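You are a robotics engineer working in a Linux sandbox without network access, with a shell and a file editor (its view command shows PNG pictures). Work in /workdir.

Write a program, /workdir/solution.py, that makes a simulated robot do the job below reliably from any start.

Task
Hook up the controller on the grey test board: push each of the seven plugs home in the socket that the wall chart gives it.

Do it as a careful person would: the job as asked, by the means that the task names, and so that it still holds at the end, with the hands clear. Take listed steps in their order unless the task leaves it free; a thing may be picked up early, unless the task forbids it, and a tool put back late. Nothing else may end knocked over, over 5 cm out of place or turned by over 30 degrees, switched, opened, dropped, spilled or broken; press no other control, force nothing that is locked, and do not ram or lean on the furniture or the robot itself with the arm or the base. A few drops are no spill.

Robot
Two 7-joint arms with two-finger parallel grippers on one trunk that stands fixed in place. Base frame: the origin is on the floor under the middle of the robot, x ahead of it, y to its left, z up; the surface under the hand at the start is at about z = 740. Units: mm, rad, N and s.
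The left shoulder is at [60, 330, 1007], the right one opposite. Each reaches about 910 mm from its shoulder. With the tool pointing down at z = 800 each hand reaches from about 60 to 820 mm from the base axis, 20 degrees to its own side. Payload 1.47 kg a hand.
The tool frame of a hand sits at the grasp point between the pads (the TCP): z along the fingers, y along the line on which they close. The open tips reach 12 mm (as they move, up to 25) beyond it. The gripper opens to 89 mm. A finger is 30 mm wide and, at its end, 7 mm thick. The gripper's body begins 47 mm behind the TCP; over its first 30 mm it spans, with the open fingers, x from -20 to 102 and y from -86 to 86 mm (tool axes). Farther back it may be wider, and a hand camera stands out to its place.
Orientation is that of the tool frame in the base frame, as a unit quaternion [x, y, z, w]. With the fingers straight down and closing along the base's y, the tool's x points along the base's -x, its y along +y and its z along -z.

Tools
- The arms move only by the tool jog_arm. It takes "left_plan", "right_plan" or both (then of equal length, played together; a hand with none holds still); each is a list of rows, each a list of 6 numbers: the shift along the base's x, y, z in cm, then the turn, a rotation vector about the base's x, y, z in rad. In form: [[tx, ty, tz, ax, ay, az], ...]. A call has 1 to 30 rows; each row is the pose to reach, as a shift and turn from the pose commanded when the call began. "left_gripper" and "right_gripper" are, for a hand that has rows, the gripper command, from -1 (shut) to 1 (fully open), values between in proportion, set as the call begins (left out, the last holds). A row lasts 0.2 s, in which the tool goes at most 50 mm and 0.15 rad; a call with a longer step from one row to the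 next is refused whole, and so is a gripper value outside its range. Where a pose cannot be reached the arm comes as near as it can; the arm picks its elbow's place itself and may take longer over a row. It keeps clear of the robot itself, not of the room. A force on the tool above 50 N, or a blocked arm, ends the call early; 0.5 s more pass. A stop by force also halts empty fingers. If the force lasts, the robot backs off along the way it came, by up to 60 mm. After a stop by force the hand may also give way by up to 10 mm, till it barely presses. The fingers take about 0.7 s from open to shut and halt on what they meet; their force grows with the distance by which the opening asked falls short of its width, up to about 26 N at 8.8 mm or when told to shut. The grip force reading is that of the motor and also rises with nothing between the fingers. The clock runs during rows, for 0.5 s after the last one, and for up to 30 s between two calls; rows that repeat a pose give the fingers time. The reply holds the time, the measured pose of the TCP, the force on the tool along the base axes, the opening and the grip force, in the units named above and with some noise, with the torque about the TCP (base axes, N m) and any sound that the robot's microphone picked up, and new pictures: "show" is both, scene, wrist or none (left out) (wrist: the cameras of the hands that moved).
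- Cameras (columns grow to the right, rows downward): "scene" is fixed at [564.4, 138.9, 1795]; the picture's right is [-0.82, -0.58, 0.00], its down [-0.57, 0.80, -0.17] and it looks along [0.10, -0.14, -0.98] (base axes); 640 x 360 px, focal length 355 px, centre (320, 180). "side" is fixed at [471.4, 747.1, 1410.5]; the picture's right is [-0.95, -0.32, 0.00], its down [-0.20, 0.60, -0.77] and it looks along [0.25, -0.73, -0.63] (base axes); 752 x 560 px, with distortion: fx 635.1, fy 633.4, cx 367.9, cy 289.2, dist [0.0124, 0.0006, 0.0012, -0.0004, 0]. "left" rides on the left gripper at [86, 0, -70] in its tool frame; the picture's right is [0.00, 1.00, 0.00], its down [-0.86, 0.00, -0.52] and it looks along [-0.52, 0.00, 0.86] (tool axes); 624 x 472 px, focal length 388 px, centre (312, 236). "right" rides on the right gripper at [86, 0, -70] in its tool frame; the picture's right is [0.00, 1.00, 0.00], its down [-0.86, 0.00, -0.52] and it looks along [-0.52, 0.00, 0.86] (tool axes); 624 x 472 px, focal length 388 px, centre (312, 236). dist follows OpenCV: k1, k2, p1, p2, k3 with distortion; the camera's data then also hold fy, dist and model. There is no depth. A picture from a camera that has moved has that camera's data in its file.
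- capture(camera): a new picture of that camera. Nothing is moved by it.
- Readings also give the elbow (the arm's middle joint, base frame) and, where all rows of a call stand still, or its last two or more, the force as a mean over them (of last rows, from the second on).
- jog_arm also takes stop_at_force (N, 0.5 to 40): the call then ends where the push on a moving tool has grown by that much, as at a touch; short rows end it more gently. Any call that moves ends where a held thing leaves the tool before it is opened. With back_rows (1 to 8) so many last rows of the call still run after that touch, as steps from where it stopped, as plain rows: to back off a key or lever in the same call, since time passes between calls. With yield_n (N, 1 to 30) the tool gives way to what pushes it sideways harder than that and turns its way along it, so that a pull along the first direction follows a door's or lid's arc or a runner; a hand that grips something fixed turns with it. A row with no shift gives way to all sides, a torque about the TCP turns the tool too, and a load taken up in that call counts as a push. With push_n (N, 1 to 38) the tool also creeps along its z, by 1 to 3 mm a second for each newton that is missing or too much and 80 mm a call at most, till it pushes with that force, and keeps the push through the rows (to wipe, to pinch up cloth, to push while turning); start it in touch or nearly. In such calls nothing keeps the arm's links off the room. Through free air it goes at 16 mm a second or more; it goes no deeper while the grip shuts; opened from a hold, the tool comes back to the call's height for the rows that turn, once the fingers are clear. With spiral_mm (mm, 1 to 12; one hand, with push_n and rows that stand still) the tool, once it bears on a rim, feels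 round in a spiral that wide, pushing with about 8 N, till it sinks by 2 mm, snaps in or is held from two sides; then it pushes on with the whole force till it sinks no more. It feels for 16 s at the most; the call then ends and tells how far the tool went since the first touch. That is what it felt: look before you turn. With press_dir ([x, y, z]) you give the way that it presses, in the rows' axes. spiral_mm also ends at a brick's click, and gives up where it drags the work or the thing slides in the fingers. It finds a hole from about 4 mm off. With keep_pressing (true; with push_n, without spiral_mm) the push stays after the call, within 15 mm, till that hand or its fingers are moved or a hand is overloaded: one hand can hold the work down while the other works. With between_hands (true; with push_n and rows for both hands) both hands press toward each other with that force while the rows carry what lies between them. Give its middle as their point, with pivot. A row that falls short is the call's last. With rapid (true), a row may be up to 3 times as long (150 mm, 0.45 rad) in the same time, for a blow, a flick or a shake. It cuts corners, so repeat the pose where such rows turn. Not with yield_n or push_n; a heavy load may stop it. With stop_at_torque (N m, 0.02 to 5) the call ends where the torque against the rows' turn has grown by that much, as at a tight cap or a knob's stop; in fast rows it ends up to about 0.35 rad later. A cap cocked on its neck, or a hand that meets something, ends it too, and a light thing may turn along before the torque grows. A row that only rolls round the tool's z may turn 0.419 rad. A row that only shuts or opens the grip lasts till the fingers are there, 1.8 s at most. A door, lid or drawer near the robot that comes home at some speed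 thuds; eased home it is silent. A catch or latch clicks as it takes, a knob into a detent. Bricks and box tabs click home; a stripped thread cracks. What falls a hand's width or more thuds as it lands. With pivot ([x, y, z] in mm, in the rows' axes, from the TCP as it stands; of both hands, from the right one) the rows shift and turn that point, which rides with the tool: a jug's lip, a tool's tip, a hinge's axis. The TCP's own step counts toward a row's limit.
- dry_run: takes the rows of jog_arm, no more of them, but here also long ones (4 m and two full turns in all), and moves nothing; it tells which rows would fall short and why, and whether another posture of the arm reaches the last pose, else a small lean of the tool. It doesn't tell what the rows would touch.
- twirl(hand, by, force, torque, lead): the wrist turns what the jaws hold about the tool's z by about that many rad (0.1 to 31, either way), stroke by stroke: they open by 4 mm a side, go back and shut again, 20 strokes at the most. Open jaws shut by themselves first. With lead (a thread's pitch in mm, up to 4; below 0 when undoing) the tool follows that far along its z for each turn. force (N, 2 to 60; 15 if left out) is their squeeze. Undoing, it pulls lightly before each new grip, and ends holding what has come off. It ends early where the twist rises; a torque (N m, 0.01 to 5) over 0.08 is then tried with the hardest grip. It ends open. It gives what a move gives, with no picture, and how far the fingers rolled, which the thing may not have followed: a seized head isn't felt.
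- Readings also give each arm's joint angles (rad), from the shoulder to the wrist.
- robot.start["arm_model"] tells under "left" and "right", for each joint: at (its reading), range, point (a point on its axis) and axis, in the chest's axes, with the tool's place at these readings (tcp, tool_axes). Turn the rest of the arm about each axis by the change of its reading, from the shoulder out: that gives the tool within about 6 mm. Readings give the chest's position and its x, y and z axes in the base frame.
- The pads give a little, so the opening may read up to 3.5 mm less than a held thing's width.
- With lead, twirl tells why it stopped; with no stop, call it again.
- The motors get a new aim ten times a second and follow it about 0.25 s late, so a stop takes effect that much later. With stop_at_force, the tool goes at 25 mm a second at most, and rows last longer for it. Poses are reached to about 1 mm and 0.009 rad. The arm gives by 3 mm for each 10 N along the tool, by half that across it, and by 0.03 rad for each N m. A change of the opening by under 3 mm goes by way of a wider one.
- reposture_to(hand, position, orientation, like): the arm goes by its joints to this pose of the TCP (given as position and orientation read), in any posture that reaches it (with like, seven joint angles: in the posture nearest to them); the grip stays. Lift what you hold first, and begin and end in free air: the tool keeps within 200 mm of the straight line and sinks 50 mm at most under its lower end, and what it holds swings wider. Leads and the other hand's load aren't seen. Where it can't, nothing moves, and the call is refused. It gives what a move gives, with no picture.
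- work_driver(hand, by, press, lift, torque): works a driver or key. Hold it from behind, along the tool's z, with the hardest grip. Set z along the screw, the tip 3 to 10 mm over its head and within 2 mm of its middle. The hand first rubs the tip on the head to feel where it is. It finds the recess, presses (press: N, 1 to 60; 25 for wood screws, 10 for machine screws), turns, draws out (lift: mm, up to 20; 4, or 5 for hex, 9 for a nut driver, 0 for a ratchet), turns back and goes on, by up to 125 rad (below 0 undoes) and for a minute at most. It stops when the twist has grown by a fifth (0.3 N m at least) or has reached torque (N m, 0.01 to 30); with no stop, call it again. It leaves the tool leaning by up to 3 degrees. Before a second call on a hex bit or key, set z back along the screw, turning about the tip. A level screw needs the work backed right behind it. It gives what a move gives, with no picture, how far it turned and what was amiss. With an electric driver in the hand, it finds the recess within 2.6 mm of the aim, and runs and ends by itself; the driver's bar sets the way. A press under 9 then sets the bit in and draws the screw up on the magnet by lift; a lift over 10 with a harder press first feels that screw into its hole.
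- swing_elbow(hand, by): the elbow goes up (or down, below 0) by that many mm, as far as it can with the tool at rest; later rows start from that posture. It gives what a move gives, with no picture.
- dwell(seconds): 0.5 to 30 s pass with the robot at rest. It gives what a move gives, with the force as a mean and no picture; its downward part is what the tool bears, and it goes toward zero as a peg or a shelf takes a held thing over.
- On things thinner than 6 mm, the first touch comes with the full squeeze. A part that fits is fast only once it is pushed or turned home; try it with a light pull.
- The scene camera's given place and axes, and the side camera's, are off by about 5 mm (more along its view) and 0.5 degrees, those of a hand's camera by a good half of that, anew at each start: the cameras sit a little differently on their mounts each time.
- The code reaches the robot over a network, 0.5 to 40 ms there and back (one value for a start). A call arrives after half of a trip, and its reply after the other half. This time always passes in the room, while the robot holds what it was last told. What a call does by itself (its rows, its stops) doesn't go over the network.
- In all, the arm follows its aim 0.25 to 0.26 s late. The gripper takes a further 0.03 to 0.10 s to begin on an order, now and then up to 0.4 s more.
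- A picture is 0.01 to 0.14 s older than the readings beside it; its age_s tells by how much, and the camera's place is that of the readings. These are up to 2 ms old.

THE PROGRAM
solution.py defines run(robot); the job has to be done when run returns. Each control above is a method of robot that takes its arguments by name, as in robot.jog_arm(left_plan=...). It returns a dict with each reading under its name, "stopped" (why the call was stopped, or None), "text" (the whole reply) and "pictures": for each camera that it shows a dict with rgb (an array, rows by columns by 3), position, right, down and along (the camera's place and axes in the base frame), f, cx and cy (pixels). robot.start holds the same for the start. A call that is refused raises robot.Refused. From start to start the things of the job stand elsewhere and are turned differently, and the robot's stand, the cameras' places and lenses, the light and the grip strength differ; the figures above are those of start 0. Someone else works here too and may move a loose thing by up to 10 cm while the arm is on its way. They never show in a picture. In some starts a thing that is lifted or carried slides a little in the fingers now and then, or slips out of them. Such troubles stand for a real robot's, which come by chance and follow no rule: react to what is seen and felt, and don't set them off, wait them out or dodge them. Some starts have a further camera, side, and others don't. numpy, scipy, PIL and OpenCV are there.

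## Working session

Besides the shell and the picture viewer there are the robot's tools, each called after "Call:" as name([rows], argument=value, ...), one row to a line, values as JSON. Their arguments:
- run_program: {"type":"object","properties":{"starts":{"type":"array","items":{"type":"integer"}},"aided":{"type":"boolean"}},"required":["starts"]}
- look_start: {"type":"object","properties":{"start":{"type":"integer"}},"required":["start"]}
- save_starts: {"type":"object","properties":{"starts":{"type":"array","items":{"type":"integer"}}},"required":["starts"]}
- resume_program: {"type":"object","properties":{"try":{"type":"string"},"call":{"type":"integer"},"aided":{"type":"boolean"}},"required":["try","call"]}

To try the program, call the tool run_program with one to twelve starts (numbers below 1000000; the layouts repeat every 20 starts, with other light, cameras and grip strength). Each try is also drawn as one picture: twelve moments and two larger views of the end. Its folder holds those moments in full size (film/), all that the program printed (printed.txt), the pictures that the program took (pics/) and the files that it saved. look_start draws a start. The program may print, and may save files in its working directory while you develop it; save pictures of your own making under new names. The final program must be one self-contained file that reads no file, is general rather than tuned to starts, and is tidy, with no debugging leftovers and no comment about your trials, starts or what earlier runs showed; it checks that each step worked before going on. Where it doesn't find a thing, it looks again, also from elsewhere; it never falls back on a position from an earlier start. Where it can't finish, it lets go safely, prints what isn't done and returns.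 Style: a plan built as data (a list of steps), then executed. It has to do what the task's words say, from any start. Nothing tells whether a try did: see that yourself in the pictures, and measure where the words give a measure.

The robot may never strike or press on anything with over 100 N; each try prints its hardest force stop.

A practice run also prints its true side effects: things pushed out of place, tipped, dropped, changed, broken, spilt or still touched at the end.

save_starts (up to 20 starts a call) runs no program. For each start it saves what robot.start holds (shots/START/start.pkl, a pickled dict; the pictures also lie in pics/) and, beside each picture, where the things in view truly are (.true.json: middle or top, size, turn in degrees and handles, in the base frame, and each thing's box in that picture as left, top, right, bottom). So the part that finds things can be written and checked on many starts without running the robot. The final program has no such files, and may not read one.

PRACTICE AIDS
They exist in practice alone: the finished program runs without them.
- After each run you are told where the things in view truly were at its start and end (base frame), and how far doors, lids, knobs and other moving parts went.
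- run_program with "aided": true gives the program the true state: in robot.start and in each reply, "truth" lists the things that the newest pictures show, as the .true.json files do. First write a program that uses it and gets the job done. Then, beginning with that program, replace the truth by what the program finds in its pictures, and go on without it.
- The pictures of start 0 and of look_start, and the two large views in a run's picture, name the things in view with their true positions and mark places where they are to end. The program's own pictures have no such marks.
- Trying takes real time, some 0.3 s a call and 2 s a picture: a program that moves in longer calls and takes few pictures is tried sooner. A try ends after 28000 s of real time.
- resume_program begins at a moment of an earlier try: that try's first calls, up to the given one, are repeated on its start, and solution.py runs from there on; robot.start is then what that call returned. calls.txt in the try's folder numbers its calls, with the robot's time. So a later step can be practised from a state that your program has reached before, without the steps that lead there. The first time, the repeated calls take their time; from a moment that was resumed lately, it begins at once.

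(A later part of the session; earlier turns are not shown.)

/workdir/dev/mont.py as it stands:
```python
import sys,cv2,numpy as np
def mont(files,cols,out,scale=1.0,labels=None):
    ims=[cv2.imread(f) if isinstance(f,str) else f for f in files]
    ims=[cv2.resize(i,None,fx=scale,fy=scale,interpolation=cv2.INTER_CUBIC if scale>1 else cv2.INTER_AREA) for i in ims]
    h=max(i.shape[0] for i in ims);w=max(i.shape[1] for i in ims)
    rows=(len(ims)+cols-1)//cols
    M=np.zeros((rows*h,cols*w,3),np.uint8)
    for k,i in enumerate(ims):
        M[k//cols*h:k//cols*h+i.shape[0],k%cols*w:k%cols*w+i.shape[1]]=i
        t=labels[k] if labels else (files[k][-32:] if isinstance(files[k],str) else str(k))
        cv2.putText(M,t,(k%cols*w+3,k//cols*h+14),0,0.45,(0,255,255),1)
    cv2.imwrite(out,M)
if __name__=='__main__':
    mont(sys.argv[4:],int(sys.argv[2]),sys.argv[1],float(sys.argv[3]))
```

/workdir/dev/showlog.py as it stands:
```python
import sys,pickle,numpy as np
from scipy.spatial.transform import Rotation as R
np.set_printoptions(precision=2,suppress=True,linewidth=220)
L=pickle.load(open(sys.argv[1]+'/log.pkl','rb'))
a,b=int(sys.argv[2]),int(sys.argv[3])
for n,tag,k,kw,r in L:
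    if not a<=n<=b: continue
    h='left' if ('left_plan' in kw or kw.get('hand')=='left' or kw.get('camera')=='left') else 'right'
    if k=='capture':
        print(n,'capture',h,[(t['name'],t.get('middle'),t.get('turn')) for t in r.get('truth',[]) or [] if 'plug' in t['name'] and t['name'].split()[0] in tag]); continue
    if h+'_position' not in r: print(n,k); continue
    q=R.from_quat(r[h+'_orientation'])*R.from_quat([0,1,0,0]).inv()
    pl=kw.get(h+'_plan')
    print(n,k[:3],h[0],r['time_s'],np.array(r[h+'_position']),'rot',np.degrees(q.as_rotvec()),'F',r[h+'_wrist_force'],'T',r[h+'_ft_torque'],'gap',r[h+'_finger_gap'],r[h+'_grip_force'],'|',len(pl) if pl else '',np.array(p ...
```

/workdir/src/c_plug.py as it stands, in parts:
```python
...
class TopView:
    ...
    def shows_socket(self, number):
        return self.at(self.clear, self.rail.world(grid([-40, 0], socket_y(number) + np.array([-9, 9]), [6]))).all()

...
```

Call:
run_program(starts=[0,2,5,7,8,9], aided=true)

```text
start 0: the program ran to its end; ended at 433 s after 280 calls; force stops 0; side effects: none; picture: runs/010_start0/film.png
truly, at the start (base frame, mm): red lead middle [625.0, 239.0, 749.0]; red lead plug middle [601.0, 217.0, 751.0], turned -88.0 degrees; yellow lead middle [562.0, 212.0, 751.0]; yellow lead plug middle [625.0, 130.0, 751.0], turned -101.0 degrees; green lead middle [486.0, 192.0, 749.0]; green lead plug middle [546.0, 85.0, 750.0], turned -97.0 degrees; purple lead middle [497.0, -91.0, 750.0]; purple lead plug middle [558.0, 43.0, 750.0], turned -88.0 degrees; blue lead middle [566.0, -103.0, 749.0]; blue lead plug middle [630.0, 13.0, 750.0], turned -90.0 degrees; orange lead middle [587.0, -155.0, 752.0]; orange lead plug middle [631.0, -86.0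, 750.0], turned -90.0 degrees; black lead middle [662.0, -166.0, 751.0]; black lead plug middle [652.0, -148.0, 750.0], turned -91.0 degrees; lithium cell middle [533.0, -377.0, 775.0], turned -90.0 degrees; lithium cell middle [599.0, -377.0, 775.0], turned -90.0 degrees
truly, at the end (base frame, mm): red lead middle [653.0, 192.0, 754.0]; red lead plug middle [689.0, 132.0, 765.0], turned -90.0 degrees; yellow lead middle [598.0, 171.0, 756.0]; yellow lead plug middle [689.0, 86.0, 765.0], turned -90.0 degrees; green lead middle [553.0, 213.0, 755.0]; green lead plug middle [689.0, 178.0, 765.0], turned -90.0 degrees; purple lead middle [555.0, -100.0, 754.0]; purple lead plug middle [689.0, -6.0, 765.0], turned -90.0 degrees; blue lead middle [578.0, -145.0, 751.0]; blue lead plug middle [689.0, -98.0, 765.0], turned -90.0 degrees; orange lead middle [637.0, -85.0, 756.0]; orange lead plug middle [689.0, 40.0, 765.0], turned -90.0 degrees; black lead middle [675.0, -107.0, 756.0]; black lead plug middle [689.0, -52.0, 765.0], turned -90.0 degrees; yellow nut driver middle [558.0, 463.0, 809.0], turned -90.0 degrees; lithium cell middle [533.0, -377.0, 775.0], turned -90.0 degrees
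nl {} bla(-45,-188,-13) blu(-81,-33,0) ora(-107,-76,17) pur(-140,2,3)
    PLAN plug_in:black:6 plug_in:blue:7 plug_in:orange:4 plug_in:purple:5
160 t=253.2 plug_in:black:6
    grip 166 (-11, 2.8) [ -44.61 -187.46  -11.88]
    held 170 right gap 17.3 in_hand [-11.91   0.    21.87] tipz 2.6
    sight 172 [1.61 0.31 0.  ]
    push 175 True [16.1  0.7  0.2] snap  | [15.7  0.7 -0.1]  
179 t=287.1 search:(-183, 110, 256)
181 t=289.3 search:(-183, -110, 256)
183 t=291.5 search:(-83, 130, 256)
189 t=299.6 search:(-83, -130, 256)
191 t=301.7 search:(np.float64(-34.60609180641592), np.float64(-187.45974422754284), 110.0)
    survey 197 home [] unl {} blu(-81,-33,0) ora(-107,-76,17) pur(-140,2,3)
    PLAN plug_in:blue:7 plug_in:orange:4 plug_in:purple:5
197 t=311.5 plug_in:blue:7
    grip 199 (-11, 2.8) [-81.23 -32.59  -0.04]
    held 203 right gap 14.1 in_hand [-9.68  0.   21.35] tipz 2.0
    sight 205 [0.4  0.68 0.  ]
    push 208 True [15.7  0.4  1. ] snap  | [15.6  0.4  1. ]  
212 t=337.8 search:(-183, 110, 256)
214 t=339.9 search:(-183, -110, 256)
216 t=342.2 search:(-83, 130, 256)
222 t=350.5 search:(-83, -130, 256)
224 t=352.8 search:(np.float64(-71.23238108459054), np.float64(-32.585590126839875), 110.0)
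    survey 226 home [] unl {} ora(-106,-76,20) pur(-140,2,3)
    PLAN plug_in:orange:4 plug_in:purple:5
226 t=354.7 plug_in:orange:4
    grip 228 (-11, 2.8) [-105.1  -74.1   20.7]
    held 232 left gap 13.8 in_hand [-10.49   0.    22.41] tipz 3.3
    sight 234 [ 0.98 -0.66  0.  ]
    push 237 True [15.8 -1.4  0.8] snap  | [15.5 -1.2  0.6]  
241 t=380.2 search:(-183, 110, 256)
243 t=382.1 search:(-183, -110, 256)
245 t=384.4 search:(-83, 130, 256)
247 t=387.1 search:(-83, -130, 256)
249 t=389.3 search:(np.float64(-95.09885702724625), np.float64(-74.10336507906935), 110.0)
    survey 251 home [] unl {} pur(-140,4,3)
    PLAN plug_in:purple:5
251 t=391.4 plug_in:purple:5
    grip 253 (-11, 2.8) [-139.78    3.96    2.43]
    held 257 left gap 13.9 in_hand [-9.67  0.   22.9 ] tipz 3.7
    sight 259 [ 0.35 -0.87 -0.  ]
    push 262 True [15.2 -1.   0.5] snap  | [14.9 -0.9  0.3]  
266 t=416.6 search:(-183, 110, 256)
268 t=418.4 search:(-183, -110, 256)
270 t=420.7 search:(-83, 130, 256)
272 t=423.2 search:(-83, -130, 256)
274 t=425.6 search:(np.float64(-129.78138365330307), np.float64(3.960223027037658), 110.0)
    survey 276 home [] unl {} 
    PLAN 
276 t=427.5 park:left
278 t=431.6 park:right
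Not plugged in: green, red, yellow, orange, purple, black, blue
cpu 36

start 2: the program ran to its end; ended at 747 s after 438 calls; force stops 1, the hardest at 50 N; side effects: none; picture: runs/010_start2/film.png
truly, at the start (base frame, mm): red lead middle [619.0, 244.0, 750.0]; red lead plug middle [574.0, 222.0, 751.0], turned -87.0 degrees; yellow lead middle [551.0, 226.0, 751.0]; yellow lead plug middle [606.0, 165.0, 751.0], turned -89.0 degrees; green lead middle [508.0, 196.0, 750.0]; green lead plug middle [602.0, 105.0, 750.0], turned -101.0 degrees; purple lead middle [493.0, -99.0, 750.0]; purple lead plug middle [566.0, 27.0, 750.0], turned -81.0 degrees; blue lead middle [564.0, -101.0, 751.0]; blue lead plug middle [624.0, 14.0, 750.0], turned -92.0 degrees; orange lead middle [571.0, -151.0, 752.0]; orange lead plug middle [572.0, -63.0, 750.0], turned -93.0 degrees; black lead middle [646.0, -155.0, 752.0]; black lead plug middle [592.0, -128.0, 750.0], turned -84.0 degrees; yellow nut driver middle [558.0, 463.0, 809.0], turned -90.0 degrees; lithium cell middle [533.0, -377.0, 775.0], turned -90.0 degrees
truly, at the end (base frame, mm): red lead middle [654.0, 204.0, 755.0]; red lead plug middle [689.0, 132.0, 765.0], turned -90.0 degrees; yellow lead middle [598.0, 168.0, 756.0]; yellow lead plug middle [689.0, 86.0, 765.0], turned -90.0 degrees; green lead middle [554.0, 212.0, 755.0]; green lead plug middle [689.0, 178.0, 765.0], turned -90.0 degrees; purple lead middle [556.0, -97.0, 754.0]; purple lead plug middle [689.0, -6.0, 765.0], turned -90.0 degrees; blue lead middle [580.0, -137.0, 757.0]; blue lead plug middle [688.0, -97.0, 765.0], turned -94.0 degrees; orange lead middle [634.0, -85.0, 763.0]; orange lead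 plug middle [689.0, 40.0, 765.0], turned -90.0 degrees; black lead middle [655.0, -141.0, 754.0]; black lead plug middle [627.0, -115.0, 752.0], turned 56.0 degrees; yellow nut driver middle [558.0, 463.0, 809.0], turned -90.0 degrees; lithium cell middle [533.0, -377.0, 775.0], turned -90.0 degrees
26, 2.8) [ -73.29 -144.99  -43.62]
      STOP 291 stopped in row 1 (right hand): the force on the tool passed its limit at 50 N (the readings are from after the stop); the commanded pose is now the measured one
plug_in: the right hand did not get there (stopped in row 1 (right hand): the force on the tool passed its limit at 50 N (the readings are from after the stop); the commanded pose is now the measured one)
291 t=444.5 let_go:right
295 t=454.2 search:(-183, 110, 256)
297 t=456.4 search:(-183, -110, 256)
299 t=458.6 search:(-83, 130, 256)
306 t=476.0 search:(-83, -130, 256)
    survey 308 home [] unl {} bla(-67,-157,-34)
    PLAN plug_in:black:6
308 t=478.2 plug_in:black:6
    grip 314 (-25, 6.5) [ -69.91 -157.06  -25.7 ]
plug_in: the black plug is not between the fingers
318 t=498.4 let_go:right
322 t=508.1 search:(-183, 110, 256)
324 t=510.2 search:(-183, -110, 256)
326 t=512.4 search:(-83, 130, 256)
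333 t=532.5 search:(-83, -130, 256)
    survey 335 home [] unl {} bla(-67,-156,-26)
    PLAN plug_in:black:6
335 t=534.6 plug_in:black:6
    grip 341 (-46, 2.8) [ -68.34 -154.16  -16.78]
plug_in: the black plug is not between the fingers
345 t=556.3 let_go:right
349 t=565.9 search:(-183, 110, 256)
351 t=567.9 search:(-183, -110, 256)
353 t=570.0 search:(-83, 130, 256)
360 t=588.6 search:(-83, -130, 256)
    survey 362 home [] unl {} bla(-69,-157,-35)
    PLAN plug_in:black:6
362 t=590.7 plug_in:black:6
    grip 368 (-46, 2.8) [ -69.05 -154.32  -16.88]
plug_in: the black plug is not between the fingers
372 t=610.7 let_go:right
376 t=620.7 search:(-183, 110, 256)
378 t=622.9 search:(-183, -110, 256)
380 t=625.2 search:(-83, 130, 256)
387 t=642.6 search:(-83, -130, 256)
    survey 389 home [] unl {} bla(-69,-157,-34)
    PLAN plug_in:black:6
389 t=644.7 plug_in:black:6
plug_in: the black plug is not where it was
395 t=652.8 let_go:right
398 t=661.1 search:(-183, 110, 256)
400 t=663.4 search:(-183, -110, 256)
402 t=665.8 search:(-83, 130, 256)
409 t=686.1 search:(-83, -130, 256)
    survey 411 home [] unl {} bla(-69,-158,-34)
    PLAN plug_in:black:6
411 t=688.3 plug_in:black:6
plug_in: the black plug is not where it was
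417 t=696.2 let_go:right
420 t=704.6 search:(-183, 110, 256)
422 t=706.6 search:(-183, -110, 256)
424 t=709.0 search:(-83, 130, 256)
431 t=729.1 search:(-83, -130, 256)
    survey 433 home [] unl {} bla(-69,-157,-34)
    PLAN 
433 t=731.2 park:left
435 t=734.5 park:right
Not plugged in: green, red, yellow, orange, purple, black, blue
cpu 50

start 5: the program ran to its end; ended at 429 s after 288 calls; force stops 0; side effects: none; picture: runs/010_start5/film.png
truly, at the start (base frame, mm): red lead middle [621.0, 216.0, 749.0]; red lead plug middle [573.0, 172.0, 751.0], turned -91.0 degrees; yellow lead middle [540.0, 201.0, 751.0]; yellow lead plug middle [563.0, 118.0, 751.0], turned -89.0 degrees; green lead middle [501.0, 182.0, 750.0]; green lead plug middle [568.0, 70.0, 750.0], turned -95.0 degrees; purple lead middle [518.0, -97.0, 750.0]; purple lead plug middle [619.0, 21.0, 750.0], turned -79.0 degrees; blue lead middle [532.0, -128.0, 748.0]; blue lead plug middle [559.0, -12.0, 750.0], turned -82.0 degrees; orange lead middle [579.0, -150.0, 752.0]; orange lead plug middle [596.0, -61.0, 750.0], turned -98.0 degrees; black lead middle [657.0, -165.0, 751.0]; black lead plug middle [636.0, -150.0, 750.0], turned -85.0 degrees; lithium cell middle [533.0, -377.0, 775.0], turned -90.0 degrees; yellow nut driver middle [558.0, 463.0, 809.0], turned -90.0 degrees
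truly, at the end (base frame, mm): red lead middle [653.0, 204.0, 755.0]; red lead plug middle [689.0, 132.0, 765.0], turned -90.0 degrees; yellow lead middle [598.0, 169.0, 756.0]; yellow lead plug middle [689.0, 86.0, 765.0], turned -90.0 degrees; green lead middle [553.0, 211.0, 757.0]; green lead plug middle [689.0, 178.0, 765.0], turned -90.0 degrees; purple lead middle [556.0, -98.0, 754.0]; purple lead plug middle [689.0, -6.0, 765.0], turned -90.0 degrees; blue lead middle [578.0, -148.0, 752.0]; blue lead plug middle [689.0, -98.0, 765.0], turned -90.0 degrees; orange lead middle [638.0, -88.0, 756.0]; orange lead plug middle [689.0, 40.0, 765.0], turned -90.0 degrees; black lead middle [676.0, -103.0, 756.0]; black lead plug middle [689.0, -51.0, 765.0], turned -90.0 degrees; yellow nut driver middle [558.0, 463.0, 809.0], turned -90.0 degrees; lithium cell middle [533.0, -377.0, 775.0], turned -90.0 degrees
.1 search:(-183, -110, 256)
163 t=250.3 search:(-83, 130, 256)
169 t=258.7 search:(-83, -130, 256)
171 t=260.9 search:(np.float64(-52.70571532084984), np.float64(-190.11971261789077), 110.0)
    survey 177 home [] unl {} blu(-140,-53,15) ora(-128,-162,-21) pur(-79,-19,11)
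    PLAN set_aside:purple:[-125, 0, 0] plug_in:orange:4 plug_in:blue:7 plug_in:purple:5
177 t=270.7 set_aside:purple:[-125, 0, 0]
    grip 179 (-11, 2.8) [-79.6  -19.44  10.54]
    held 183 right gap 14.0 in_hand [-10.56   0.    22.06] tipz 2.8
189 t=289.1 search:(-183, 110, 256)
191 t=291.4 search:(-183, -110, 256)
193 t=293.7 search:(-83, 130, 256)
199 t=301.6 search:(-83, -130, 256)
    survey 201 home [] unl {} blu(-140,-54,12) ora(-128,-160,-23) pur(-122,2,17)
201 t=303.7 plug_in:orange:4
    grip 203 (-8, 2.8) [-128.57 -160.7   -22.38]
    held 207 left gap 14.1 in_hand [-8.6   0.   22.07] tipz 2.7
    sight 209 [ 0.33 -0.1  -0.  ]
    push 212 True [15.8 -1.   0.9] snap  | [15.5 -1.1  0.7]  
216 t=330.7 search:(-183, 110, 256)
218 t=332.7 search:(-183, -110, 256)
220 t=335.0 search:(-83, 130, 256)
222 t=337.5 search:(-83, -130, 256)
224 t=339.7 search:(np.float64(-118.56672556657247), np.float64(-160.69723637087966), 110.0)
    survey 226 home [] unl {} blu(-141,-54,12) pur(-123,2,17)
    PLAN plug_in:blue:7 plug_in:purple:5
226 t=341.8 plug_in:blue:7
    grip 232 (-11, 2.8) [-140.54  -53.87   13.01]
    held 236 right gap 14.3 in_hand [-10.48   0.    22.64] tipz 3.4
    sight 238 [ 0.91 -0.88  0.  ]
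    push 241 True [16.  -0.4  0. ] snap  | [15.6 -0.4 -0.4]  
245 t=375.4 search:(-183, 110, 256)
247 t=377.3 search:(-183, -110, 256)
249 t=379.3 search:(-83, 130, 256)
255 t=385.9 search:(-83, -130, 256)
257 t=388.0 search:(np.float64(-130.54190285683566), np.float64(-53.87044276168043), 110.0)
    survey 259 home [] unl {} pur(-122,2,18)
    PLAN plug_in:purple:5
259 t=389.9 plug_in:purple:5
    grip 261 (-8, 2.8) [-122.83    1.76   18.  ]
    held 265 left gap 13.9 in_hand [-8.49  0.   22.5 ] tipz 3.1
    sight 267 [ 0.24 -0.19 -0.  ]
    push 270 True [16.8  0.1  0.2] snap  | [16.5  0.2  0. ]  
274 t=414.7 search:(-183, 110, 256)
276 t=416.4 search:(-183, -110, 256)
278 t=418.7 search:(-83, 130, 256)
280 t=421.2 search:(-83, -130, 256)
282 t=423.2 search:(np.float64(-112.82874406985788), np.float64(1.7555387431166427), 110.0)
    survey 284 home [] unl {} 
    PLAN 
284 t=425.1 park:left
286 t=427.7 park:right
Not plugged in: green, red, yellow, orange, purple, black, blue
cpu 35

start 7: the program ran to its end; ended at 407 s after 268 calls; force stops 0; side effects: none; picture: runs/010_start7/film.png
truly, at the start (base frame, mm): red lead middle [627.0, 232.0, 749.0]; red lead plug middle [613.0, 200.0, 751.0], turned -84.0 degrees; yellow lead middle [539.0, 209.0, 751.0]; yellow lead plug middle [565.0, 124.0, 751.0], turned -96.0 degrees; green lead middle [500.0, 187.0, 750.0]; green lead plug middle [573.0, 80.0, 750.0], turned -99.0 degrees; purple lead middle [498.0, -97.0, 750.0]; purple lead plug middle [574.0, 24.0, 750.0], turned -88.0 degrees; blue lead middle [531.0, -129.0, 747.0]; blue lead plug middle [558.0, -19.0, 750.0], turned -85.0 degrees; orange lead middle [587.0, -143.0, 752.0]; orange lead plug middle [624.0, -65.0,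 750.0], turned -98.0 degrees; black lead middle [652.0, -147.0, 751.0]; black lead plug middle [619.0, -109.0, 750.0], turned -86.0 degrees; lithium cell middle [533.0, -377.0, 775.0], turned -90.0 degrees; lithium cell middle [599.0, -377.0, 775.0], turned -90.0 degrees
truly, at the end (base frame, mm): red lead middle [652.0, 193.0, 754.0]; red lead plug middle [689.0, 132.0, 765.0], turned -90.0 degrees; yellow lead middle [598.0, 169.0, 756.0]; yellow lead plug middle [689.0, 86.0, 765.0], turned -90.0 degrees; green lead middle [554.0, 211.0, 755.0]; green lead plug middle [689.0, 178.0, 765.0], turned -90.0 degrees; purple lead middle [555.0, -98.0, 754.0]; purple lead plug middle [689.0, -6.0, 765.0], turned -90.0 degrees; blue lead middle [578.0, -147.0, 751.0]; blue lead plug middle [689.0, -98.0, 765.0], turned -90.0 degrees; orange lead middle [633.0, -85.0, 760.0]; orange lead plug middle [689.0, 40.0, 765.0], turned -90.0 degrees; black lead middle [674.0, -114.0, 754.0]; black lead plug middle [689.0, -51.0, 765.0], turned -90.0 degrees; yellow nut driver middle [558.0, 463.0, 809.0], turned -90.0 degrees; lithium cell middle [533.0, -377.0, 775.0], turned -90.0 degrees
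6)
138 t=214.6 search:(-83, -130, 256)
    survey 140 home [] unl {} bla(-78,-150,4) blu(-139,-60,6) ora(-133,-124,8) pur(-122,-18,2)
140 t=216.8 plug_in:black:6
    grip 146 (-11, 2.8) [ -79.87 -148.72    4.41]
    held 150 right gap 17.3 in_hand [-9.75  0.   22.78] tipz 3.7
    sight 152 [-0.66  0.59 -0.  ]
    push 155 True [15.4 -0.7 -0.3] snap  | [15.1 -0.7 -0.6]  
159 t=249.1 search:(-183, 110, 256)
161 t=251.1 search:(-183, -110, 256)
163 t=253.4 search:(-83, 130, 256)
169 t=263.0 search:(-83, -130, 256)
171 t=265.1 search:(np.float64(-69.86850086106857), np.float64(-148.7175656823762), 110.0)
    survey 177 home [] unl {} blu(-140,-59,7) ora(-133,-123,8) pur(-123,-16,2)
    PLAN plug_in:orange:4 plug_in:blue:7 plug_in:purple:5
177 t=273.2 plug_in:orange:4
    grip 183 (-8, 2.8) [-132.22 -124.67    8.21]
    held 187 left gap 13.9 in_hand [-7.79  0.   21.49] tipz 2.1
    sight 189 [1.21 1.31 0.  ]
    push 192 True [14.9 -0.5 -0.8] snap  | [14.7 -0.5 -1. ]  
196 t=305.0 search:(-183, 110, 256)
198 t=307.1 search:(-183, -110, 256)
200 t=309.4 search:(-83, 130, 256)
202 t=311.9 search:(-83, -130, 256)
204 t=313.9 search:(np.float64(-122.2152523885832), np.float64(-124.66562941063633), 110.0)
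    survey 206 home [] unl {} blu(-139,-60,6) pur(-122,-17,1)
    PLAN plug_in:blue:7 plug_in:purple:5
206 t=315.9 plug_in:blue:7
    grip 212 (-11, 2.8) [-140.24  -58.55    7.71]
    held 216 right gap 14.2 in_hand [-10.08   0.    21.8 ] tipz 2.7
    sight 218 [ 0.69 -0.2   0.  ]
    push 221 True [15.   0.   0.2] snap  | [14.8 -0.1  0. ]  
225 t=350.1 search:(-183, 110, 256)
227 t=352.0 search:(-183, -110, 256)
229 t=354.2 search:(-83, 130, 256)
235 t=362.3 search:(-83, -130, 256)
237 t=364.4 search:(np.float64(-130.23965845667107), np.float64(-58.54882035877199), 110.0)
    survey 239 home [] unl {} pur(-123,-16,2)
    PLAN plug_in:purple:5
239 t=366.3 plug_in:purple:5
    grip 241 (-11, 2.8) [-122.57  -17.73    2.04]
    held 245 left gap 14.2 in_hand [-11.19   0.    21.41] tipz 2.0
    sight 247 [0.9  1.21 0.  ]
    push 250 True [14.9  0.4 -0.4] snap  | [14.7  0.6 -0.6]  
254 t=391.2 search:(-183, 110, 256)
256 t=392.8 search:(-183, -110, 256)
258 t=395.1 search:(-83, 130, 256)
260 t=397.7 search:(-83, -130, 256)
262 t=399.8 search:(np.float64(-112.56722731117807), np.float64(-17.72574291583627), 110.0)
    survey 264 home [] unl {} 
    PLAN 
264 t=401.7 park:left
266 t=405.8 park:right
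Not plugged in: green, red, yellow, orange, purple, black, blue
cpu 33

start 8: the program ran to its end; ended at 486 s after 320 calls; force stops 0; side effects: none; picture: runs/010_start8/film.png
truly, at the start (base frame, mm): red lead middle [627.0, 238.0, 749.0]; red lead plug middle [611.0, 212.0, 751.0], turned -92.0 degrees; yellow lead middle [564.0, 217.0, 751.0]; yellow lead plug middle [636.0, 153.0, 751.0], turned -93.0 degrees; green lead middle [504.0, 194.0, 750.0]; green lead plug middle [592.0, 97.0, 750.0], turned -101.0 degrees; purple lead middle [516.0, -99.0, 750.0]; purple lead plug middle [617.0, 22.0, 750.0], turned -76.0 degrees; blue lead middle [556.0, -128.0, 747.0]; blue lead plug middle [630.0, -28.0, 750.0], turned -79.0 degrees; orange lead middle [573.0, -155.0, 753.0]; orange lead plug middle [581.0, -70.0, 750.0], turned -92.0 degrees; black lead middle [658.0, -141.0, 751.0]; black lead plug middle [642.0, -98.0, 750.0], turned -89.0 degrees; lithium cell middle [533.0, -377.0, 775.0], turned -90.0 degrees; yellow nut driver middle [558.0, 463.0, 809.0], turned -90.0 degrees
truly, at the end (base frame, mm): red lead middle [652.0, 189.0, 754.0]; red lead plug middle [689.0, 132.0, 765.0], turned -90.0 degrees; yellow lead middle [598.0, 170.0, 756.0]; yellow lead plug middle [689.0, 86.0, 765.0], turned -90.0 degrees; green lead middle [554.0, 211.0, 756.0]; green lead plug middle [689.0, 178.0, 765.0], turned -90.0 degrees; purple lead middle [556.0, -97.0, 755.0]; purple lead plug middle [689.0, -6.0, 765.0], turned -90.0 degrees; blue lead middle [579.0, -144.0, 751.0]; blue lead plug middle [689.0, -98.0, 765.0], turned -90.0 degrees; orange lead middle [636.0, -86.0, 760.0]; orange lead plug middle [689.0, 40.0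, 764.0], turned -90.0 degrees; black lead middle [674.0, -112.0, 754.0]; black lead plug middle [689.0, -52.0, 765.0], turned -90.0 degrees; yellow nut driver middle [558.0, 463.0, 809.0], turned -90.0 degrees; lithium cell middle [533.0, -377.0, 775.0], turned -90.0 degrees
2.9 search:(-183, -110, 256)
195 t=305.1 search:(-83, 130, 256)
201 t=313.1 search:(-83, -130, 256)
203 t=315.2 search:(np.float64(-47.56330214811885), np.float64(-138.19543351189233), 110.0)
    survey 209 home [] unl {} blu(-131,-59,23) ora(-118,-110,-2) pur(-82,-19,14)
    PLAN set_aside:purple:[-125, -12, 0] plug_in:orange:4 plug_in:blue:7 plug_in:purple:5
209 t=324.8 set_aside:purple:[-125, -12, 0]
    grip 211 (-11, 2.8) [-82.59 -18.11  14.04]
    held 215 right gap 13.9 in_hand [-9.77  0.   23.48] tipz 4.1
221 t=343.0 search:(-183, 110, 256)
223 t=345.1 search:(-183, -110, 256)
225 t=347.4 search:(-83, 130, 256)
231 t=356.9 search:(-83, -130, 256)
    survey 233 home [] unl {} blu(-132,-59,23) ora(-119,-109,-2) pur(-122,-12,12)
233 t=359.2 plug_in:orange:4
    grip 235 (-11, 2.8) [-117.57 -111.03   -2.44]
    held 239 left gap 14.1 in_hand [-11.3   0.   22.8] tipz 3.4
    sight 241 [0.63 1.1  0.  ]
    push 244 True [14.6  0.5 -0.1] snap  | [14.1  0.5 -0.5]  
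248 t=385.3 search:(-183, 110, 256)
250 t=387.3 search:(-183, -110, 256)
252 t=389.6 search:(-83, 130, 256)
254 t=392.2 search:(-83, -130, 256)
256 t=394.4 search:(np.float64(-107.56863837128839), np.float64(-111.03104995141227), 110.0)
    survey 258 home [] unl {} blu(-130,-60,24) pur(-120,-13,12)
    PLAN plug_in:blue:7 plug_in:purple:5
258 t=396.2 plug_in:blue:7
    grip 264 (-8, 2.8) [-131.99  -59.23   23.03]
    held 268 right gap 14.1 in_hand [-8.38  0.   22.1 ] tipz 2.7
    sight 270 [ 0.3  -0.52 -0.  ]
    push 273 True [14.   1.4  1. ] snap  | [13.8  1.5  0.8]  
277 t=429.6 search:(-183, 110, 256)
279 t=431.5 search:(-183, -110, 256)
281 t=433.8 search:(-83, 130, 256)
287 t=440.6 search:(-83, -130, 256)
289 t=442.9 search:(np.float64(-121.99102753509331), np.float64(-59.22612321585233), 110.0)
    survey 291 home [] unl {} pur(-121,-12,12)
    PLAN plug_in:purple:5
291 t=444.7 plug_in:purple:5
    grip 293 (-8, 2.8) [-120.78  -13.16   12.56]
    held 297 left gap 14.0 in_hand [-7.04  0.   21.63] tipz 2.2
    sight 299 [-0.59  1.09 -0.  ]
    push 302 True [16.   0.   0.4] snap  | [15.7  0.1  0. ]  
306 t=469.2 search:(-183, 110, 256)
308 t=470.9 search:(-183, -110, 256)
310 t=473.3 search:(-83, 130, 256)
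312 t=475.8 search:(-83, -130, 256)
314 t=477.9 search:(np.float64(-110.7838906663361), np.float64(-13.163073723641896), 110.0)
    survey 316 home [] unl {} 
    PLAN 
316 t=479.8 park:left
318 t=483.9 park:right
Not plugged in: green, red, yellow, orange, purple, black, blue
cpu 42

start 9: the program ran to its end; ended at 410 s after 272 calls; force stops 0; side effects: none; picture: runs/010_start9/film.png
truly, at the start (base frame, mm): red lead middle [619.0, 228.0, 749.0]; red lead plug middle [567.0, 201.0, 751.0], turned -81.0 degrees; yellow lead middle [547.0, 214.0, 751.0]; yellow lead plug middle [591.0, 144.0, 751.0], turned -87.0 degrees; green lead middle [498.0, 185.0, 750.0]; green lead plug middle [565.0, 75.0, 750.0], turned -96.0 degrees; purple lead middle [496.0, -100.0, 750.0]; purple lead plug middle [574.0, 18.0, 750.0], turned -88.0 degrees; blue lead middle [547.0, -129.0, 747.0]; blue lead plug middle [604.0, -16.0, 750.0], turned -81.0 degrees; orange lead middle [571.0, -166.0, 753.0]; orange lead plug middle [581.0, -96.0, 750.0], turned -95.0 degrees; black lead middle [649.0, -166.0, 751.0]; black lead plug middle [602.0, -148.0, 750.0], turned -81.0 degrees; lithium cell middle [533.0, -377.0, 775.0], turned -90.0 degrees; lithium cell middle [599.0, -377.0, 775.0], turned -90.0 degrees
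truly, at the end (base frame, mm): red lead middle [654.0, 207.0, 753.0]; red lead plug middle [689.0, 132.0, 765.0], turned -90.0 degrees; yellow lead middle [598.0, 168.0, 756.0]; yellow lead plug middle [689.0, 86.0, 765.0], turned -90.0 degrees; green lead middle [553.0, 213.0, 755.0]; green lead plug middle [689.0, 178.0, 765.0], turned -90.0 degrees; purple lead middle [556.0, -98.0, 754.0]; purple lead plug middle [689.0, -6.0, 765.0], turned -90.0 degrees; blue lead middle [578.0, -150.0, 751.0]; blue lead plug middle [689.0, -98.0, 765.0], turned -90.0 degrees; orange lead middle [639.0, -84.0, 758.0]; orange lead plug middle [689.0, 40.0, 765.0], turned -90.0 degrees; black lead middle [674.0, -119.0, 756.0]; black lead plug middle [689.0, -51.0, 765.0], turned -90.0 degrees; yellow nut driver middle [558.0, 463.0, 809.0], turned -90.0 degrees; lithium cell middle [533.0, -377.0, 775.0], turned -90.0 degrees
1.2 search:(-83, -130, 256)
    survey 152 home [] unl {} bla(-97,-188,9) blu(-126,-87,-0) ora(-118,-137,-5) pur(-125,-23,2)
152 t=233.5 plug_in:orange:4
    grip 154 (-11, 2.8) [-117.71 -137.12   -4.85]
    held 158 left gap 14.1 in_hand [-10.81   0.    21.8 ] tipz 2.5
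    sight 160 [ 0.19 -0.66 -0.  ]
    push 163 True [15.3  0.7  0. ] snap  | [14.9  0.7 -0.3]  
167 t=259.4 search:(-183, 110, 256)
169 t=261.7 search:(-183, -110, 256)
171 t=264.0 search:(-83, 130, 256)
173 t=266.5 search:(-83, -130, 256)
175 t=268.6 search:(np.float64(-107.70604797961782), np.float64(-137.1156245022507), 110.0)
    survey 177 home [] unl {} bla(-84,-174,-12) blu(-126,-88,-1) pur(-125,-23,2)
    PLAN plug_in:black:6 plug_in:blue:7 plug_in:purple:5
177 t=270.4 plug_in:black:6
    grip 183 (-11, 2.8) [ -83.56 -173.39  -11.08]
    held 187 right gap 17.3 in_hand [-10.42   0.    22.33] tipz 3.1
    sight 189 [ 1.06 -0.47  0.  ]
    push 192 True [15.3 -0.6  0. ] snap  | [15.1 -0.6 -0.1]  
196 t=305.2 search:(-183, 110, 256)
198 t=307.2 search:(-183, -110, 256)
200 t=309.3 search:(-83, 130, 256)
206 t=317.4 search:(-83, -130, 256)
208 t=319.5 search:(np.float64(-73.56251409034064), np.float64(-173.39261028742942), 110.0)
    survey 214 home [] unl {} blu(-126,-87,-1) pur(-124,-22,2)
    PLAN plug_in:blue:7 plug_in:purple:5
214 t=328.9 plug_in:blue:7
    grip 216 (-8, 2.8) [-125.68  -87.41   -0.13]
    held 220 right gap 14.0 in_hand [-7.55  0.   22.4 ] tipz 3.1
    sight 222 [ 0.5  -0.63  0.  ]
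    push 225 True [15.1  0.1  0.1] snap  | [14.8  0.1  0. ]  
229 t=354.1 search:(-183, 110, 256)
231 t=355.9 search:(-183, -110, 256)
233 t=358.0 search:(-83, 130, 256)
239 t=366.1 search:(-83, -130, 256)
241 t=368.2 search:(np.float64(-115.68254307026692), np.float64(-87.40666343901337), 110.0)
    survey 243 home [] unl {} pur(-125,-23,2)
    PLAN plug_in:purple:5
243 t=370.1 plug_in:purple:5
    grip 245 (-11, 2.8) [-125.18  -22.74    1.76]
    held 249 left gap 14.0 in_hand [-9.54  0.   22.82] tipz 3.5
    sight 251 [-0.3  -0.57 -0.  ]
    push 254 True [14.9 -0.5  0.3] snap  | [14.7 -0.5  0.2]  
258 t=395.3 search:(-183, 110, 256)
260 t=397.0 search:(-183, -110, 256)
262 t=399.3 search:(-83, 130, 256)
264 t=401.7 search:(-83, -130, 256)
266 t=403.8 search:(np.float64(-115.17978623663474), np.float64(-22.73553538086941), 110.0)
    survey 268 home [] unl {} 
    PLAN 
268 t=405.7 park:left
270 t=408.3 park:right
Not plugged in: green, red, yellow, orange, purple, black, blue
cpu 35
```

```bash
cd /workdir; sed -i 's/grid(\[-40, 0\], socket_y(number)/grid([-40, -10], socket_y(number)/' src/c_plug.py; grep -v search runs/010_start2/printed.txt | cut -c1-230 | head -90; python3 dev/showlog.py runs/010_start2 280 296 | cut -c1-230
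```

```text
0 t=0.0 find_sockets:None
6 t=9.2 read_chart:None
10 t=17.8 calibrate:left
     left [697.57  39.97 763.89] -0.21 [ 0.39  1.24 10.23]
22 t=34.9 calibrate:right
     right [696.24  42.15 763.9 ] 0.04 [ 2.92 -1.89  3.08]
39 t=61.2 survey:None
    survey 41 home [] unl {} bla(-106,-168,6) blu(-74,-27,-1) gre(-96,65,-9) ora(-126,-103,-3) pur(-132,-13,9) red(-124,182,2) yel(-92,125,1)
    PLAN set_aside:yellow:[-138, 125, 0] plug_in:red:2 set_aside:green:[-150, 50, 0] plug_in:yellow:3 plug_in:green:1 plug_in:black:6 set_aside:orange:[-112, -88, 0] plug_in:blue:7 plug_in:orange:4 plug_in:purple:5
41 t=63.6 set_aside:yellow:[-138, 125, 0]
    grip 47 (-11, 2.8) [-90.84 122.93   0.78]
    held 51 left gap 21.9 in_hand [-11.4    0.    21.31] tipz 3.0
    survey 57 home [] unl {} bla(-106,-169,5) blu(-74,-29,-1) gre(-95,63,-11) ora(-125,-105,-3) pur(-131,-15,9) red(-123,180,2) yel(-126,118,-13)
    PLAN plug_in:red:2 set_aside:green:[-150, 50, 0] plug_in:yellow:3 plug_in:green:1 set_aside:orange:[-100, -88, 0] plug_in:blue:7 plug_in:orange:4 plug_in:purple:5 plug_in:black:6
57 t=91.0 plug_in:red:2
    grip 59 (-11, 2.8) [-123.18  179.39    2.3 ]
    held 63 left gap 21.9 in_hand [-10.7    0.    20.88] tipz 2.6
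    sight 65 [ 0.61  0.   -0.  ]
    push 68 True [14.7  0.   0.1] snap  | [14.4  0.  -0.2]  
    survey 82 home [] unl {} bla(-106,-170,6) blu(-73,-29,-2) gre(-95,62,-11) ora(-125,-105,-4) pur(-131,-16,9) yel(-126,118,-13)
    PLAN set_aside:green:[-150, 50, 0] plug_in:yellow:3 plug_in:green:1 set_aside:orange:[-100, -88, 0] plug_in:blue:7 plug_in:orange:4 plug_in:purple:5 plug_in:black:6
82 t=132.4 set_aside:green:[-150, 50, 0]
    grip 84 (-11, 2.8) [-95.09  62.27 -11.16]
    held 88 left gap 14.1 in_hand [-11.05   0.    22.3 ] tipz 3.0
    survey 102 home [] unl {} bla(-106,-169,6) blu(-74,-28,-1) gre(-148,47,-18) ora(-126,-104,-3) pur(-131,-15,9) yel(-127,118,-14)
    PLAN plug_in:yellow:3 plug_in:green:1 plug_in:black:6 set_aside:orange:[-112, -88, 0] plug_in:blue:7 plug_in:orange:4 plug_in:purple:5
102 t=160.9 plug_in:yellow:3
    grip 104 (-8, 2.8) [-126.58  117.91  -12.68]
    held 108 left gap 22.0 in_hand [-7.5   0.   21.72] tipz 3.4
    sight 110 [ 0.84  0.11 -0.  ]
    push 113 True [16.1  0.   0.1] snap  | [15.9  0.  -0.2]  
    survey 127 home [] unl {} bla(-106,-170,6) blu(-73,-29,-1) gre(-147,47,-18) ora(-125,-105,-4) pur(-131,-16,9)
    PLAN plug_in:green:1 set_aside:orange:[-100, -88, 0] plug_in:blue:7 plug_in:orange:4 plug_in:purple:5 plug_in:black:6
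127 t=200.0 plug_in:green:1
    grip 129 (-8, 2.8) [-147.27   46.36  -18.24]
    held 133 left gap 14.1 in_hand [-8.09  0.   22.12] tipz 2.8
    sight 135 [0.52 0.66 0.  ]
    push 138 True [15.2 -1.3  0.5] snap  | [14.9 -1.4  0.2]  
    survey 152 home [] unl {} bla(-106,-170,6) blu(-74,-29,-1) ora(-125,-105,-3) pur(-131,-15,9)
    PLAN set_aside:orange:[-100, -88, 0] plug_in:blue:7 plug_in:orange:4 plug_in:purple:5 plug_in:black:6
152 t=239.3 set_aside:orange:[-100, -88, 0]
    grip 154 (-8, 2.8) [-124.47 -105.22   -3.02]
    held 158 left gap 13.8 in_hand [-8.12  0.   22.  ] tipz 2.7
    survey 172 home [] unl {} bla(-104,-169,3) blu(-73,-29,-2) ora(-100,-91,1) pur(-130,-15,9)
172 t=267.0 plug_in:blue:7
    grip 178 (-11, 2.8) [-74.43 -26.02  -2.07]
    held 182 right gap 13.9 in_hand [-10.96   0.    22.7 ] tipz 3.4
    sight 184 [-0.2  -1.38 -0.  ]
    push 187 True [16.3 -0.2  0.9] snap  | [16.  -0.1  0.7]  
    survey 205 home [] unl {} bla(-105,-167,2) ora(-101,-89,0) pur(-132,-13,9)
    PLAN plug_in:orange:4 plug_in:purple:5 plug_in:black:6
205 t=318.5 plug_in:orange:4
    grip 207 (-11, 2.8) [-99.62 -91.21   0.75]
    held 211 left gap 13.8 in_hand [-10.39   0.    21.94] tipz 2.6
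    sight 213 [ 0.37  0.3  -0.  ]
    push 216 True [15.5  0.2  0.4] snap  | [15.3  0.3  0.2]  
    survey 230 home [] unl {} bla(-72,-146,-42) pur(-131,-15,9)
    PLAN plug_in:purple:5 plug_in:black:6
230 t=355.0 plug_in:purple:5
    grip 232 (-11, 2.8) [-130.52  -15.67    8.86]
    held 236 left gap 13.9 in_hand [-11.22   0.    21.61] tipz 2.3
    sight 238 [ 0.67  0.14 -0.  ]
    push 241 True [16.5  0.   0. ] snap  | [16.2  0.2 -0.3]  
    survey 255 home [] unl {} bla(-72,-146,-42)
    PLAN plug_in:black:6
255 t=392.1 plug_in:black:6
    grip 261 (26, 2.8) [ -71.7  -145.11  -43.25]
plug_in: a finger met something beside the black plug
264 t=406.4 let_go:right
    survey 280 home [] unl {} bla(-76,-144,-45)
    PLAN plug_in:black:6
280 t=427.4 plug_in:black:6
    grip 286 (26, 2.8) [ -73.29 -144.99  -43.62]
      STOP 291 stopped in row 1 (right hand): the force on the tool passed its limit at 50 N (the readings are from after the stop); the commanded pose is now the measured one
plug_in: the right hand did not get there (stopped in row 1 (right hand): the force on the tool passed its limit at 50 N (the readings are from after the stop); the commanded pose is now the measured one)
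291 t=444.5 let_go:right
    survey 308 home [] unl {} bla(-67,-157,-34)
    PLAN plug_in:black:6
308 t=478.2 plug_in:black:6
    grip 314 (-25, 6.5) [ -69.91 -157.06  -25.7 ]
plug_in: the black plug is not between the fingers
318 t=498.4 let_go:right
    survey 335 home [] unl {} bla(-67,-156,-26)
    PLAN plug_in:black:6
335 t=534.6 plug_in:black:6
    grip 341 (-46, 2.8) [ -68.34 -154.16  -16.78]
plug_in: the black plug is not between the fingers
345 t=556.3 let_go:right
    survey 362 home [] unl {} bla(-69,-157,-35)
    PLAN plug_in:black:6
280 capture left []
281 rep l 429.9 [ 499.8  340.  1019.8] rot [ 0.   -0.23 -0.23] F [-0.4, 0.0, -0.5] T [0.01, 0.04, 0.05] gap 89.2 0.1 |   {}  
282 jog l 430.8 [ 500.1  339.8 1020. ] rot [ 0.11 -0.23 -0.23] F [-0.3, 0.6, 0.5] T [0.02, -0.02, 0.01] gap 89.2 0.2 | 2 [0. 0. 0.] {'left_gripper': 1.0}  
283 rep r 432.6 [ 562.7   42.9 1019.1] rot [-0.34  0.11  0.11] F [-0.9, -0.1, -0.6] T [-0.05, 0.04, -0.01] gap 88.8 0.0 |   {}  
284 jog r 433.6 [ 563.6   42.  1019.9] rot [-0.23  0.    0.11] F [-0.9, -0.2, 0.1] T [-0.02, -0.02, 0.01] gap 88.8 0.1 | 2 [0. 0. 0.] {'right_gripper': 1.0}  
285 jog r 435.7 [ 629.7 -103.3  873.6] rot [ 0.23 -0.11  0.11] F [-0.3, -0.4, -0.1] T [-0.01, 0.0, -0.01] gap 88.8 0.1 | 8 [  66.51 -144.39 -146.  ] {'right_gripper': 1.0}  
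286 capture right [('black lead plug', None, None)]
287 jog r 438.2 [ 641.7 -120.6  872.2] rot [  0.23  -0.12 -43.69] F [0.1, -0.7, 0.2] T [0.01, 0.0, 0.04] gap 26.0 0.2 | 8 [ 12.08 -18.08  -1.88] {'right_gripper': -0.41}  
288 jog r 439.7 [ 641.5 -121.   806.5] rot [  0.     0.12 -43.69] F [-0.1, -0.1, 0.3] T [-0.01, 0.03, 0.01] gap 26.0 0.1 | 5 [  0.08  -0.08 -65.12] {}  
289 jog r 442.9 [ 643.  -120.6  776.5] rot [  0.12   0.12 -43.79] F [0.5, -0.8, 2.1] T [0.01, -0.03, 0.01] gap 26.1 0.1 | 12 [  0.16   0.08 -34.84] {'stop_at_force': 4} stopped in row 12 (right hand) 
290 jog r 443.6 [ 642.  -120.3  777.1] rot [  0.     0.12 -43.69] F [0.9, -0.7, 0.9] T [0.01, -0.02, 0.0] gap 26.1 0.2 | 1 [0.  0.  1.2] {}  
291 jog r 444.5 [ 643.2 -121.9  778.5] rot [ -0.35  -0.23 -43.79] F [-0.1, -0.9, -1.0] T [0.01, 0.01, 0.0] gap 0.0 0.0 | 3 [0. 0. 0.] {'right_gripper': -1.0} stopped in row 1 (right hand): 
292 jog r 450.4 [ 643.6 -121.1  778.2] rot [  0.23  -0.35 -43.79] F [-0.1, -0.3, -0.2] T [-0.02, -0.02, -0.01] gap 0.0 0.0 | 3 [0. 0. 0.] {'right_gripper': -0.53}  
293 jog r 452.1 [ 643.2 -120.9  889.6] rot [  0.23   0.12 -43.79] F [-0.2, 0.1, 0.2] T [0.0, -0.03, 0.03] gap 0.0 0.1 | 6 [  0.    0.  110.4] {}  
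294 jog r 454.2 [ 563.8   43.5 1020.4] rot [0.11 0.23 0.34] F [0.2, -0.7, -0.6] T [0.01, 0.02, 0.02] gap 0.0 0.0 | 8 [-79.96 163.55 130.72] {'right_gripper': 1.0}  
295 capture right []
296 jog r 456.4 [ 512.5  141.8 1020. ] rot [ 0.   -0.11 -0.11] F [-0.1, -0.2, -0.1] T [-0.01, 0.01, 0.02] gap 0.0 0.1 | 5 [-50.31  99.38  -0.2 ] {'right_gripper': 1.0}  
```

```bash
cd /workdir && R=runs/010_start2; python3 dev/mont.py /tmp/m.png 3 1 $R/c041_*.jpg $R/c164_*.jpg $R/c191_*.jpg $R/c220_*.jpg $R/c261_*.jpg $R/c286_*.jpg $R/c314_*.jpg $R/c341_*.jpg $R/c395_*.jpg; python3 dev/showlog.py runs/010_start2 295 320 | cut -c1-230;  python3 dev/showlog.py runs/010_start2 430 438 | cut -c1-230; python3 - <<'E'
import pickle
L=pickle.load(open('/workdir/runs/010_start2/log.pkl','rb'))
for n,tag,k,kw,r in L:
    if n in(291,292): print(n,r['text'][-500:])
E
```

```text
295 capture right []
296 jog r 456.4 [ 512.5  141.8 1020. ] rot [ 0.   -0.11 -0.11] F [-0.1, -0.2, -0.1] T [-0.01, 0.01, 0.02] gap 0.0 0.1 | 5 [-50.31  99.38  -0.2 ] {'right_gripper': 1.0}  
297 capture right []
298 jog r 458.6 [ 512.3  -69.2 1018.1] rot [ 0.23 -0.23  0.11] F [0.6, -0.1, -0.1] T [0.0, -0.01, -0.04] gap 0.0 0.1 | 7 [   0.42 -209.91   -0.04] {'right_gripper': 1.0}  
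299 capture right []
300 jog r 464.7 [ 512.8  -68.7 1017.7] rot [ 0.11 -0.11  0.11] F [0.3, 0.6, -0.2] T [-0.02, 0.0, 0.0] gap 0.0 0.0 | 3 [0. 0. 0.] {'right_gripper': -0.53}  
301 rep r 466.3 [ 499.6 -340.7 1019.9] rot [ 0.23 -0.23  0.  ] F [0.1, 0.6, 0.5] T [0.01, 0.0, -0.02] gap 0.0 0.1 |   {}  
302 jog r 472.0 [ 500.3 -340.1 1019.9] rot [-0.23  0.    0.  ] F [0.2, 0.8, -0.3] T [0.02, -0.01, -0.02] gap 0.0 0.1 | 2 [0. 0. 0.] {'right_gripper': 1.0}  
303 rep l 473.6 [ 563.2   41.7 1020.1] rot [0.23 0.   0.  ] F [0.7, -0.4, 0.1] T [0.03, -0.05, 0.0] gap 89.2 0.1 |   {}  
304 jog l 474.5 [ 563.2   41.4 1019.8] rot [0.11 0.   0.11] F [-0.4, -0.4, 0.2] T [0.01, 0.03, -0.01] gap 89.2 0.1 | 2 [0. 0. 0.] {'left_gripper': 1.0}  
305 jog l 476.0 [ 613.4  173.  1019.9] rot [0. 0. 0.] F [0.2, 0.1, 0.1] T [0.04, -0.01, 0.03] gap 89.2 0.1 | 5 [ 49.92 130.3    0.04] {'left_gripper': 1.0}  
306 capture left []
307 jog l 478.2 [ 612.2  -23.9 1020.3] rot [0.   0.11 0.  ] F [0.3, -0.1, -0.1] T [0.01, 0.03, 0.05] gap 89.2 0.1 | 7 [   0.09 -195.36   -0.  ] {'left_gripper': 1.0}  
308 capture left []
309 rep l 480.5 [ 500.4  340.2 1020. ] rot [-0.23 -0.11  0.  ] F [0.8, -0.7, 0.0] T [-0.06, 0.01, -0.01] gap 89.2 0.1 |   {}  
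310 jog l 481.4 [ 499.9  340.2 1019.9] rot [-0.11 -0.11  0.  ] F [-0.5, 0.4, -0.6] T [-0.01, 0.04, 0.01] gap 89.2 0.2 | 2 [0. 0. 0.] {'left_gripper': 1.0}  
311 rep r 483.1 [ 563.3   42.4 1019.2] rot [-0.23  0.    0.11] F [0.7, -0.1, -0.1] T [0.04, 0.0, 0.0] gap 0.0 0.1 |   {}  
312 jog r 484.1 [ 563.6   42.3 1020.1] rot [-0.11  0.11  0.23] F [-0.1, -0.1, -0.5] T [0.0, 0.0, -0.02] gap 0.0 0.1 | 2 [0. 0. 0.] {'right_gripper': 1.0}  
313 jog r 486.2 [ 638.1 -115.3  872.7] rot [-0.11 -0.23  0.  ] F [0.5, 0.9, -0.2] T [-0.01, -0.02, -0.01] gap 0.0 0.1 | 8 [  75.54 -157.36 -146.08] {'right_gripper': 1.0}  
314 capture right [('black lead plug', None, None)]
315 jog r 488.0 [ 604.  -104.6  876. ] rot [  0.12  -0.12 -26.01] F [-0.4, 0.1, -0.3] T [0.01, -0.02, -0.01] gap 0.0 0.0 | 5 [-34.68  11.11   2.18] {'right_gripper': -0.41}  
316 jog r 489.6 [ 604.3 -104.4  810.7] rot [  0.     0.12 -25.29] F [0.1, 0.7, -0.3] T [-0.01, -0.04, 0.0] gap 0.0 0.1 | 5 [ -0.04   0.19 -65.16] {}  
317 jog r 492.5 [ 604.2 -104.3  775.8] rot [  0.     0.12 -25.88] F [0.7, 0.3, 0.5] T [-0.01, 0.0, 0.0] gap 0.0 0.0 | 12 [ -0.16   0.11 -35.04] {'stop_at_force': 4}  
318 jog r 498.4 [ 603.8 -104.3  775.5] rot [  0.     0.12 -25.88] F [-0.1, -0.3, 0.7] T [0.0, -0.01, -0.01] gap 0.0 0.0 | 3 [0. 0. 0.] {'right_gripper': -1.0}  
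319 jog r 504.3 [ 603.8 -104.3  775.4] rot [  0.     0.12 -25.88] F [-0.7, 0.1, -0.5] T [-0.02, 0.01, 0.01] gap 0.0 0.0 | 3 [0. 0. 0.] {'right_gripper': -0.53}  
320 jog r 506.0 [ 603.7 -103.9  889.1] rot [  0.     0.   -25.77] F [-0.3, 0.5, -0.2] T [0.0, 0.0, 0.02] gap 0.0 0.1 | 6 [  0.    0.  113.3] {}  
430 jog l 729.1 [ 612.9  172.7 1019.2] rot [ 0.23 -0.11  0.  ] F [0.8, -0.6, 0.4] T [-0.02, 0.02, 0.01] gap 89.2 0.1 | 5 [ 49.8  129.98  -0.04] {'left_gripper': 1.0}  
431 capture left []
432 jog l 731.2 [ 612.8  -22.9 1019.4] rot [-0.11  0.23  0.11] F [0.1, -0.4, -0.8] T [-0.01, 0.0, -0.04] gap 89.2 0.0 | 7 [   0.29 -195.24    0.28] {'left_gripper': 1.0}  
433 capture left []
434 rep l 733.6 [ 500.3  340.  1019.9] rot [ 0.11 -0.11  0.  ] F [0.6, -1.2, -0.3] T [-0.01, 0.01, 0.01] gap 89.2 0.0 |   {}  
435 jog l 734.5 [ 500.5  339.9 1020. ] rot [0.23 0.   0.  ] F [0.2, 0.4, -0.1] T [0.03, -0.01, -0.01] gap 89.2 0.0 | 2 [0. 0. 0.] {'left_gripper': 1.0}  
436 jog r 740.4 [ 499.7 -339.7 1019.9] rot [0.11 0.11 0.11] F [0.4, 0.1, -0.9] T [0.01, 0.03, 0.0] gap 0.0 0.1 | 3 [0. 0. 0.] {'right_gripper': -0.53}  
437 rep r 741.1 [ 499.7 -339.7 1019.9] rot [0.11 0.11 0.11] F [0.8, 0.3, 0.2] T [-0.02, 0.02, 0.0] gap 0.0 0.2 |   {}  
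438 jog r 746.9 [ 499.7 -339.7 1019.9] rot [0.11 0.11 0.11] F [1.1, -0.7, 0.8] T [0.02, -0.02, 0.0] gap 0.0 0.0 | 2 [0. 0. 0.] {'right_gripper': 1.0}  
291 
right_grip_force: 0.0
right_joint angles: [0.559, 0.747, -0.269, 1.553, 0.229, 0.873, -2.168]
right_elbow: [265.8, -216.7, 1184.9]
right joints allow a turn about the tool's z of: [5.585, -1.396]
chest position: [0.1, 0.1, 1006.9]
chest axes: [[1.0, 0.0, -0.0001], [0.0, 1.0, 0.0], [0.0001, 0.0, 1.0]]
stops so far: 1, the hardest at 50 N
stopped in row 1 (right hand): the force on the tool passed its limit at 50 N (the readings are from after the stop); the commanded pose is now the measured one
292 on: [0.373, 0.928, 0.002, 0.003]
right_wrist_force: [-0.1, -0.3, -0.2]
right_mean force: [0.03, 0.06, 0.05]
right_ft_torque: [-0.02, -0.02, -0.01]
right_finger_gap: 0.0
right_grip_force: 0.0
right_joint angles: [0.555, 0.745, -0.265, 1.559, 0.236, 0.864, -2.173]
right_elbow: [265.8, -216.7, 1184.9]
right joints allow a turn about the tool's z of: [5.585, -1.396]
chest position: [0.1, 0.1, 1006.9]
chest axes: [[1.0, 0.0, 0.0], [0.0, 1.0, 0.0], [0.0, 0.0, 1.0]]
stops so far: 1, the hardest at 50 N
```

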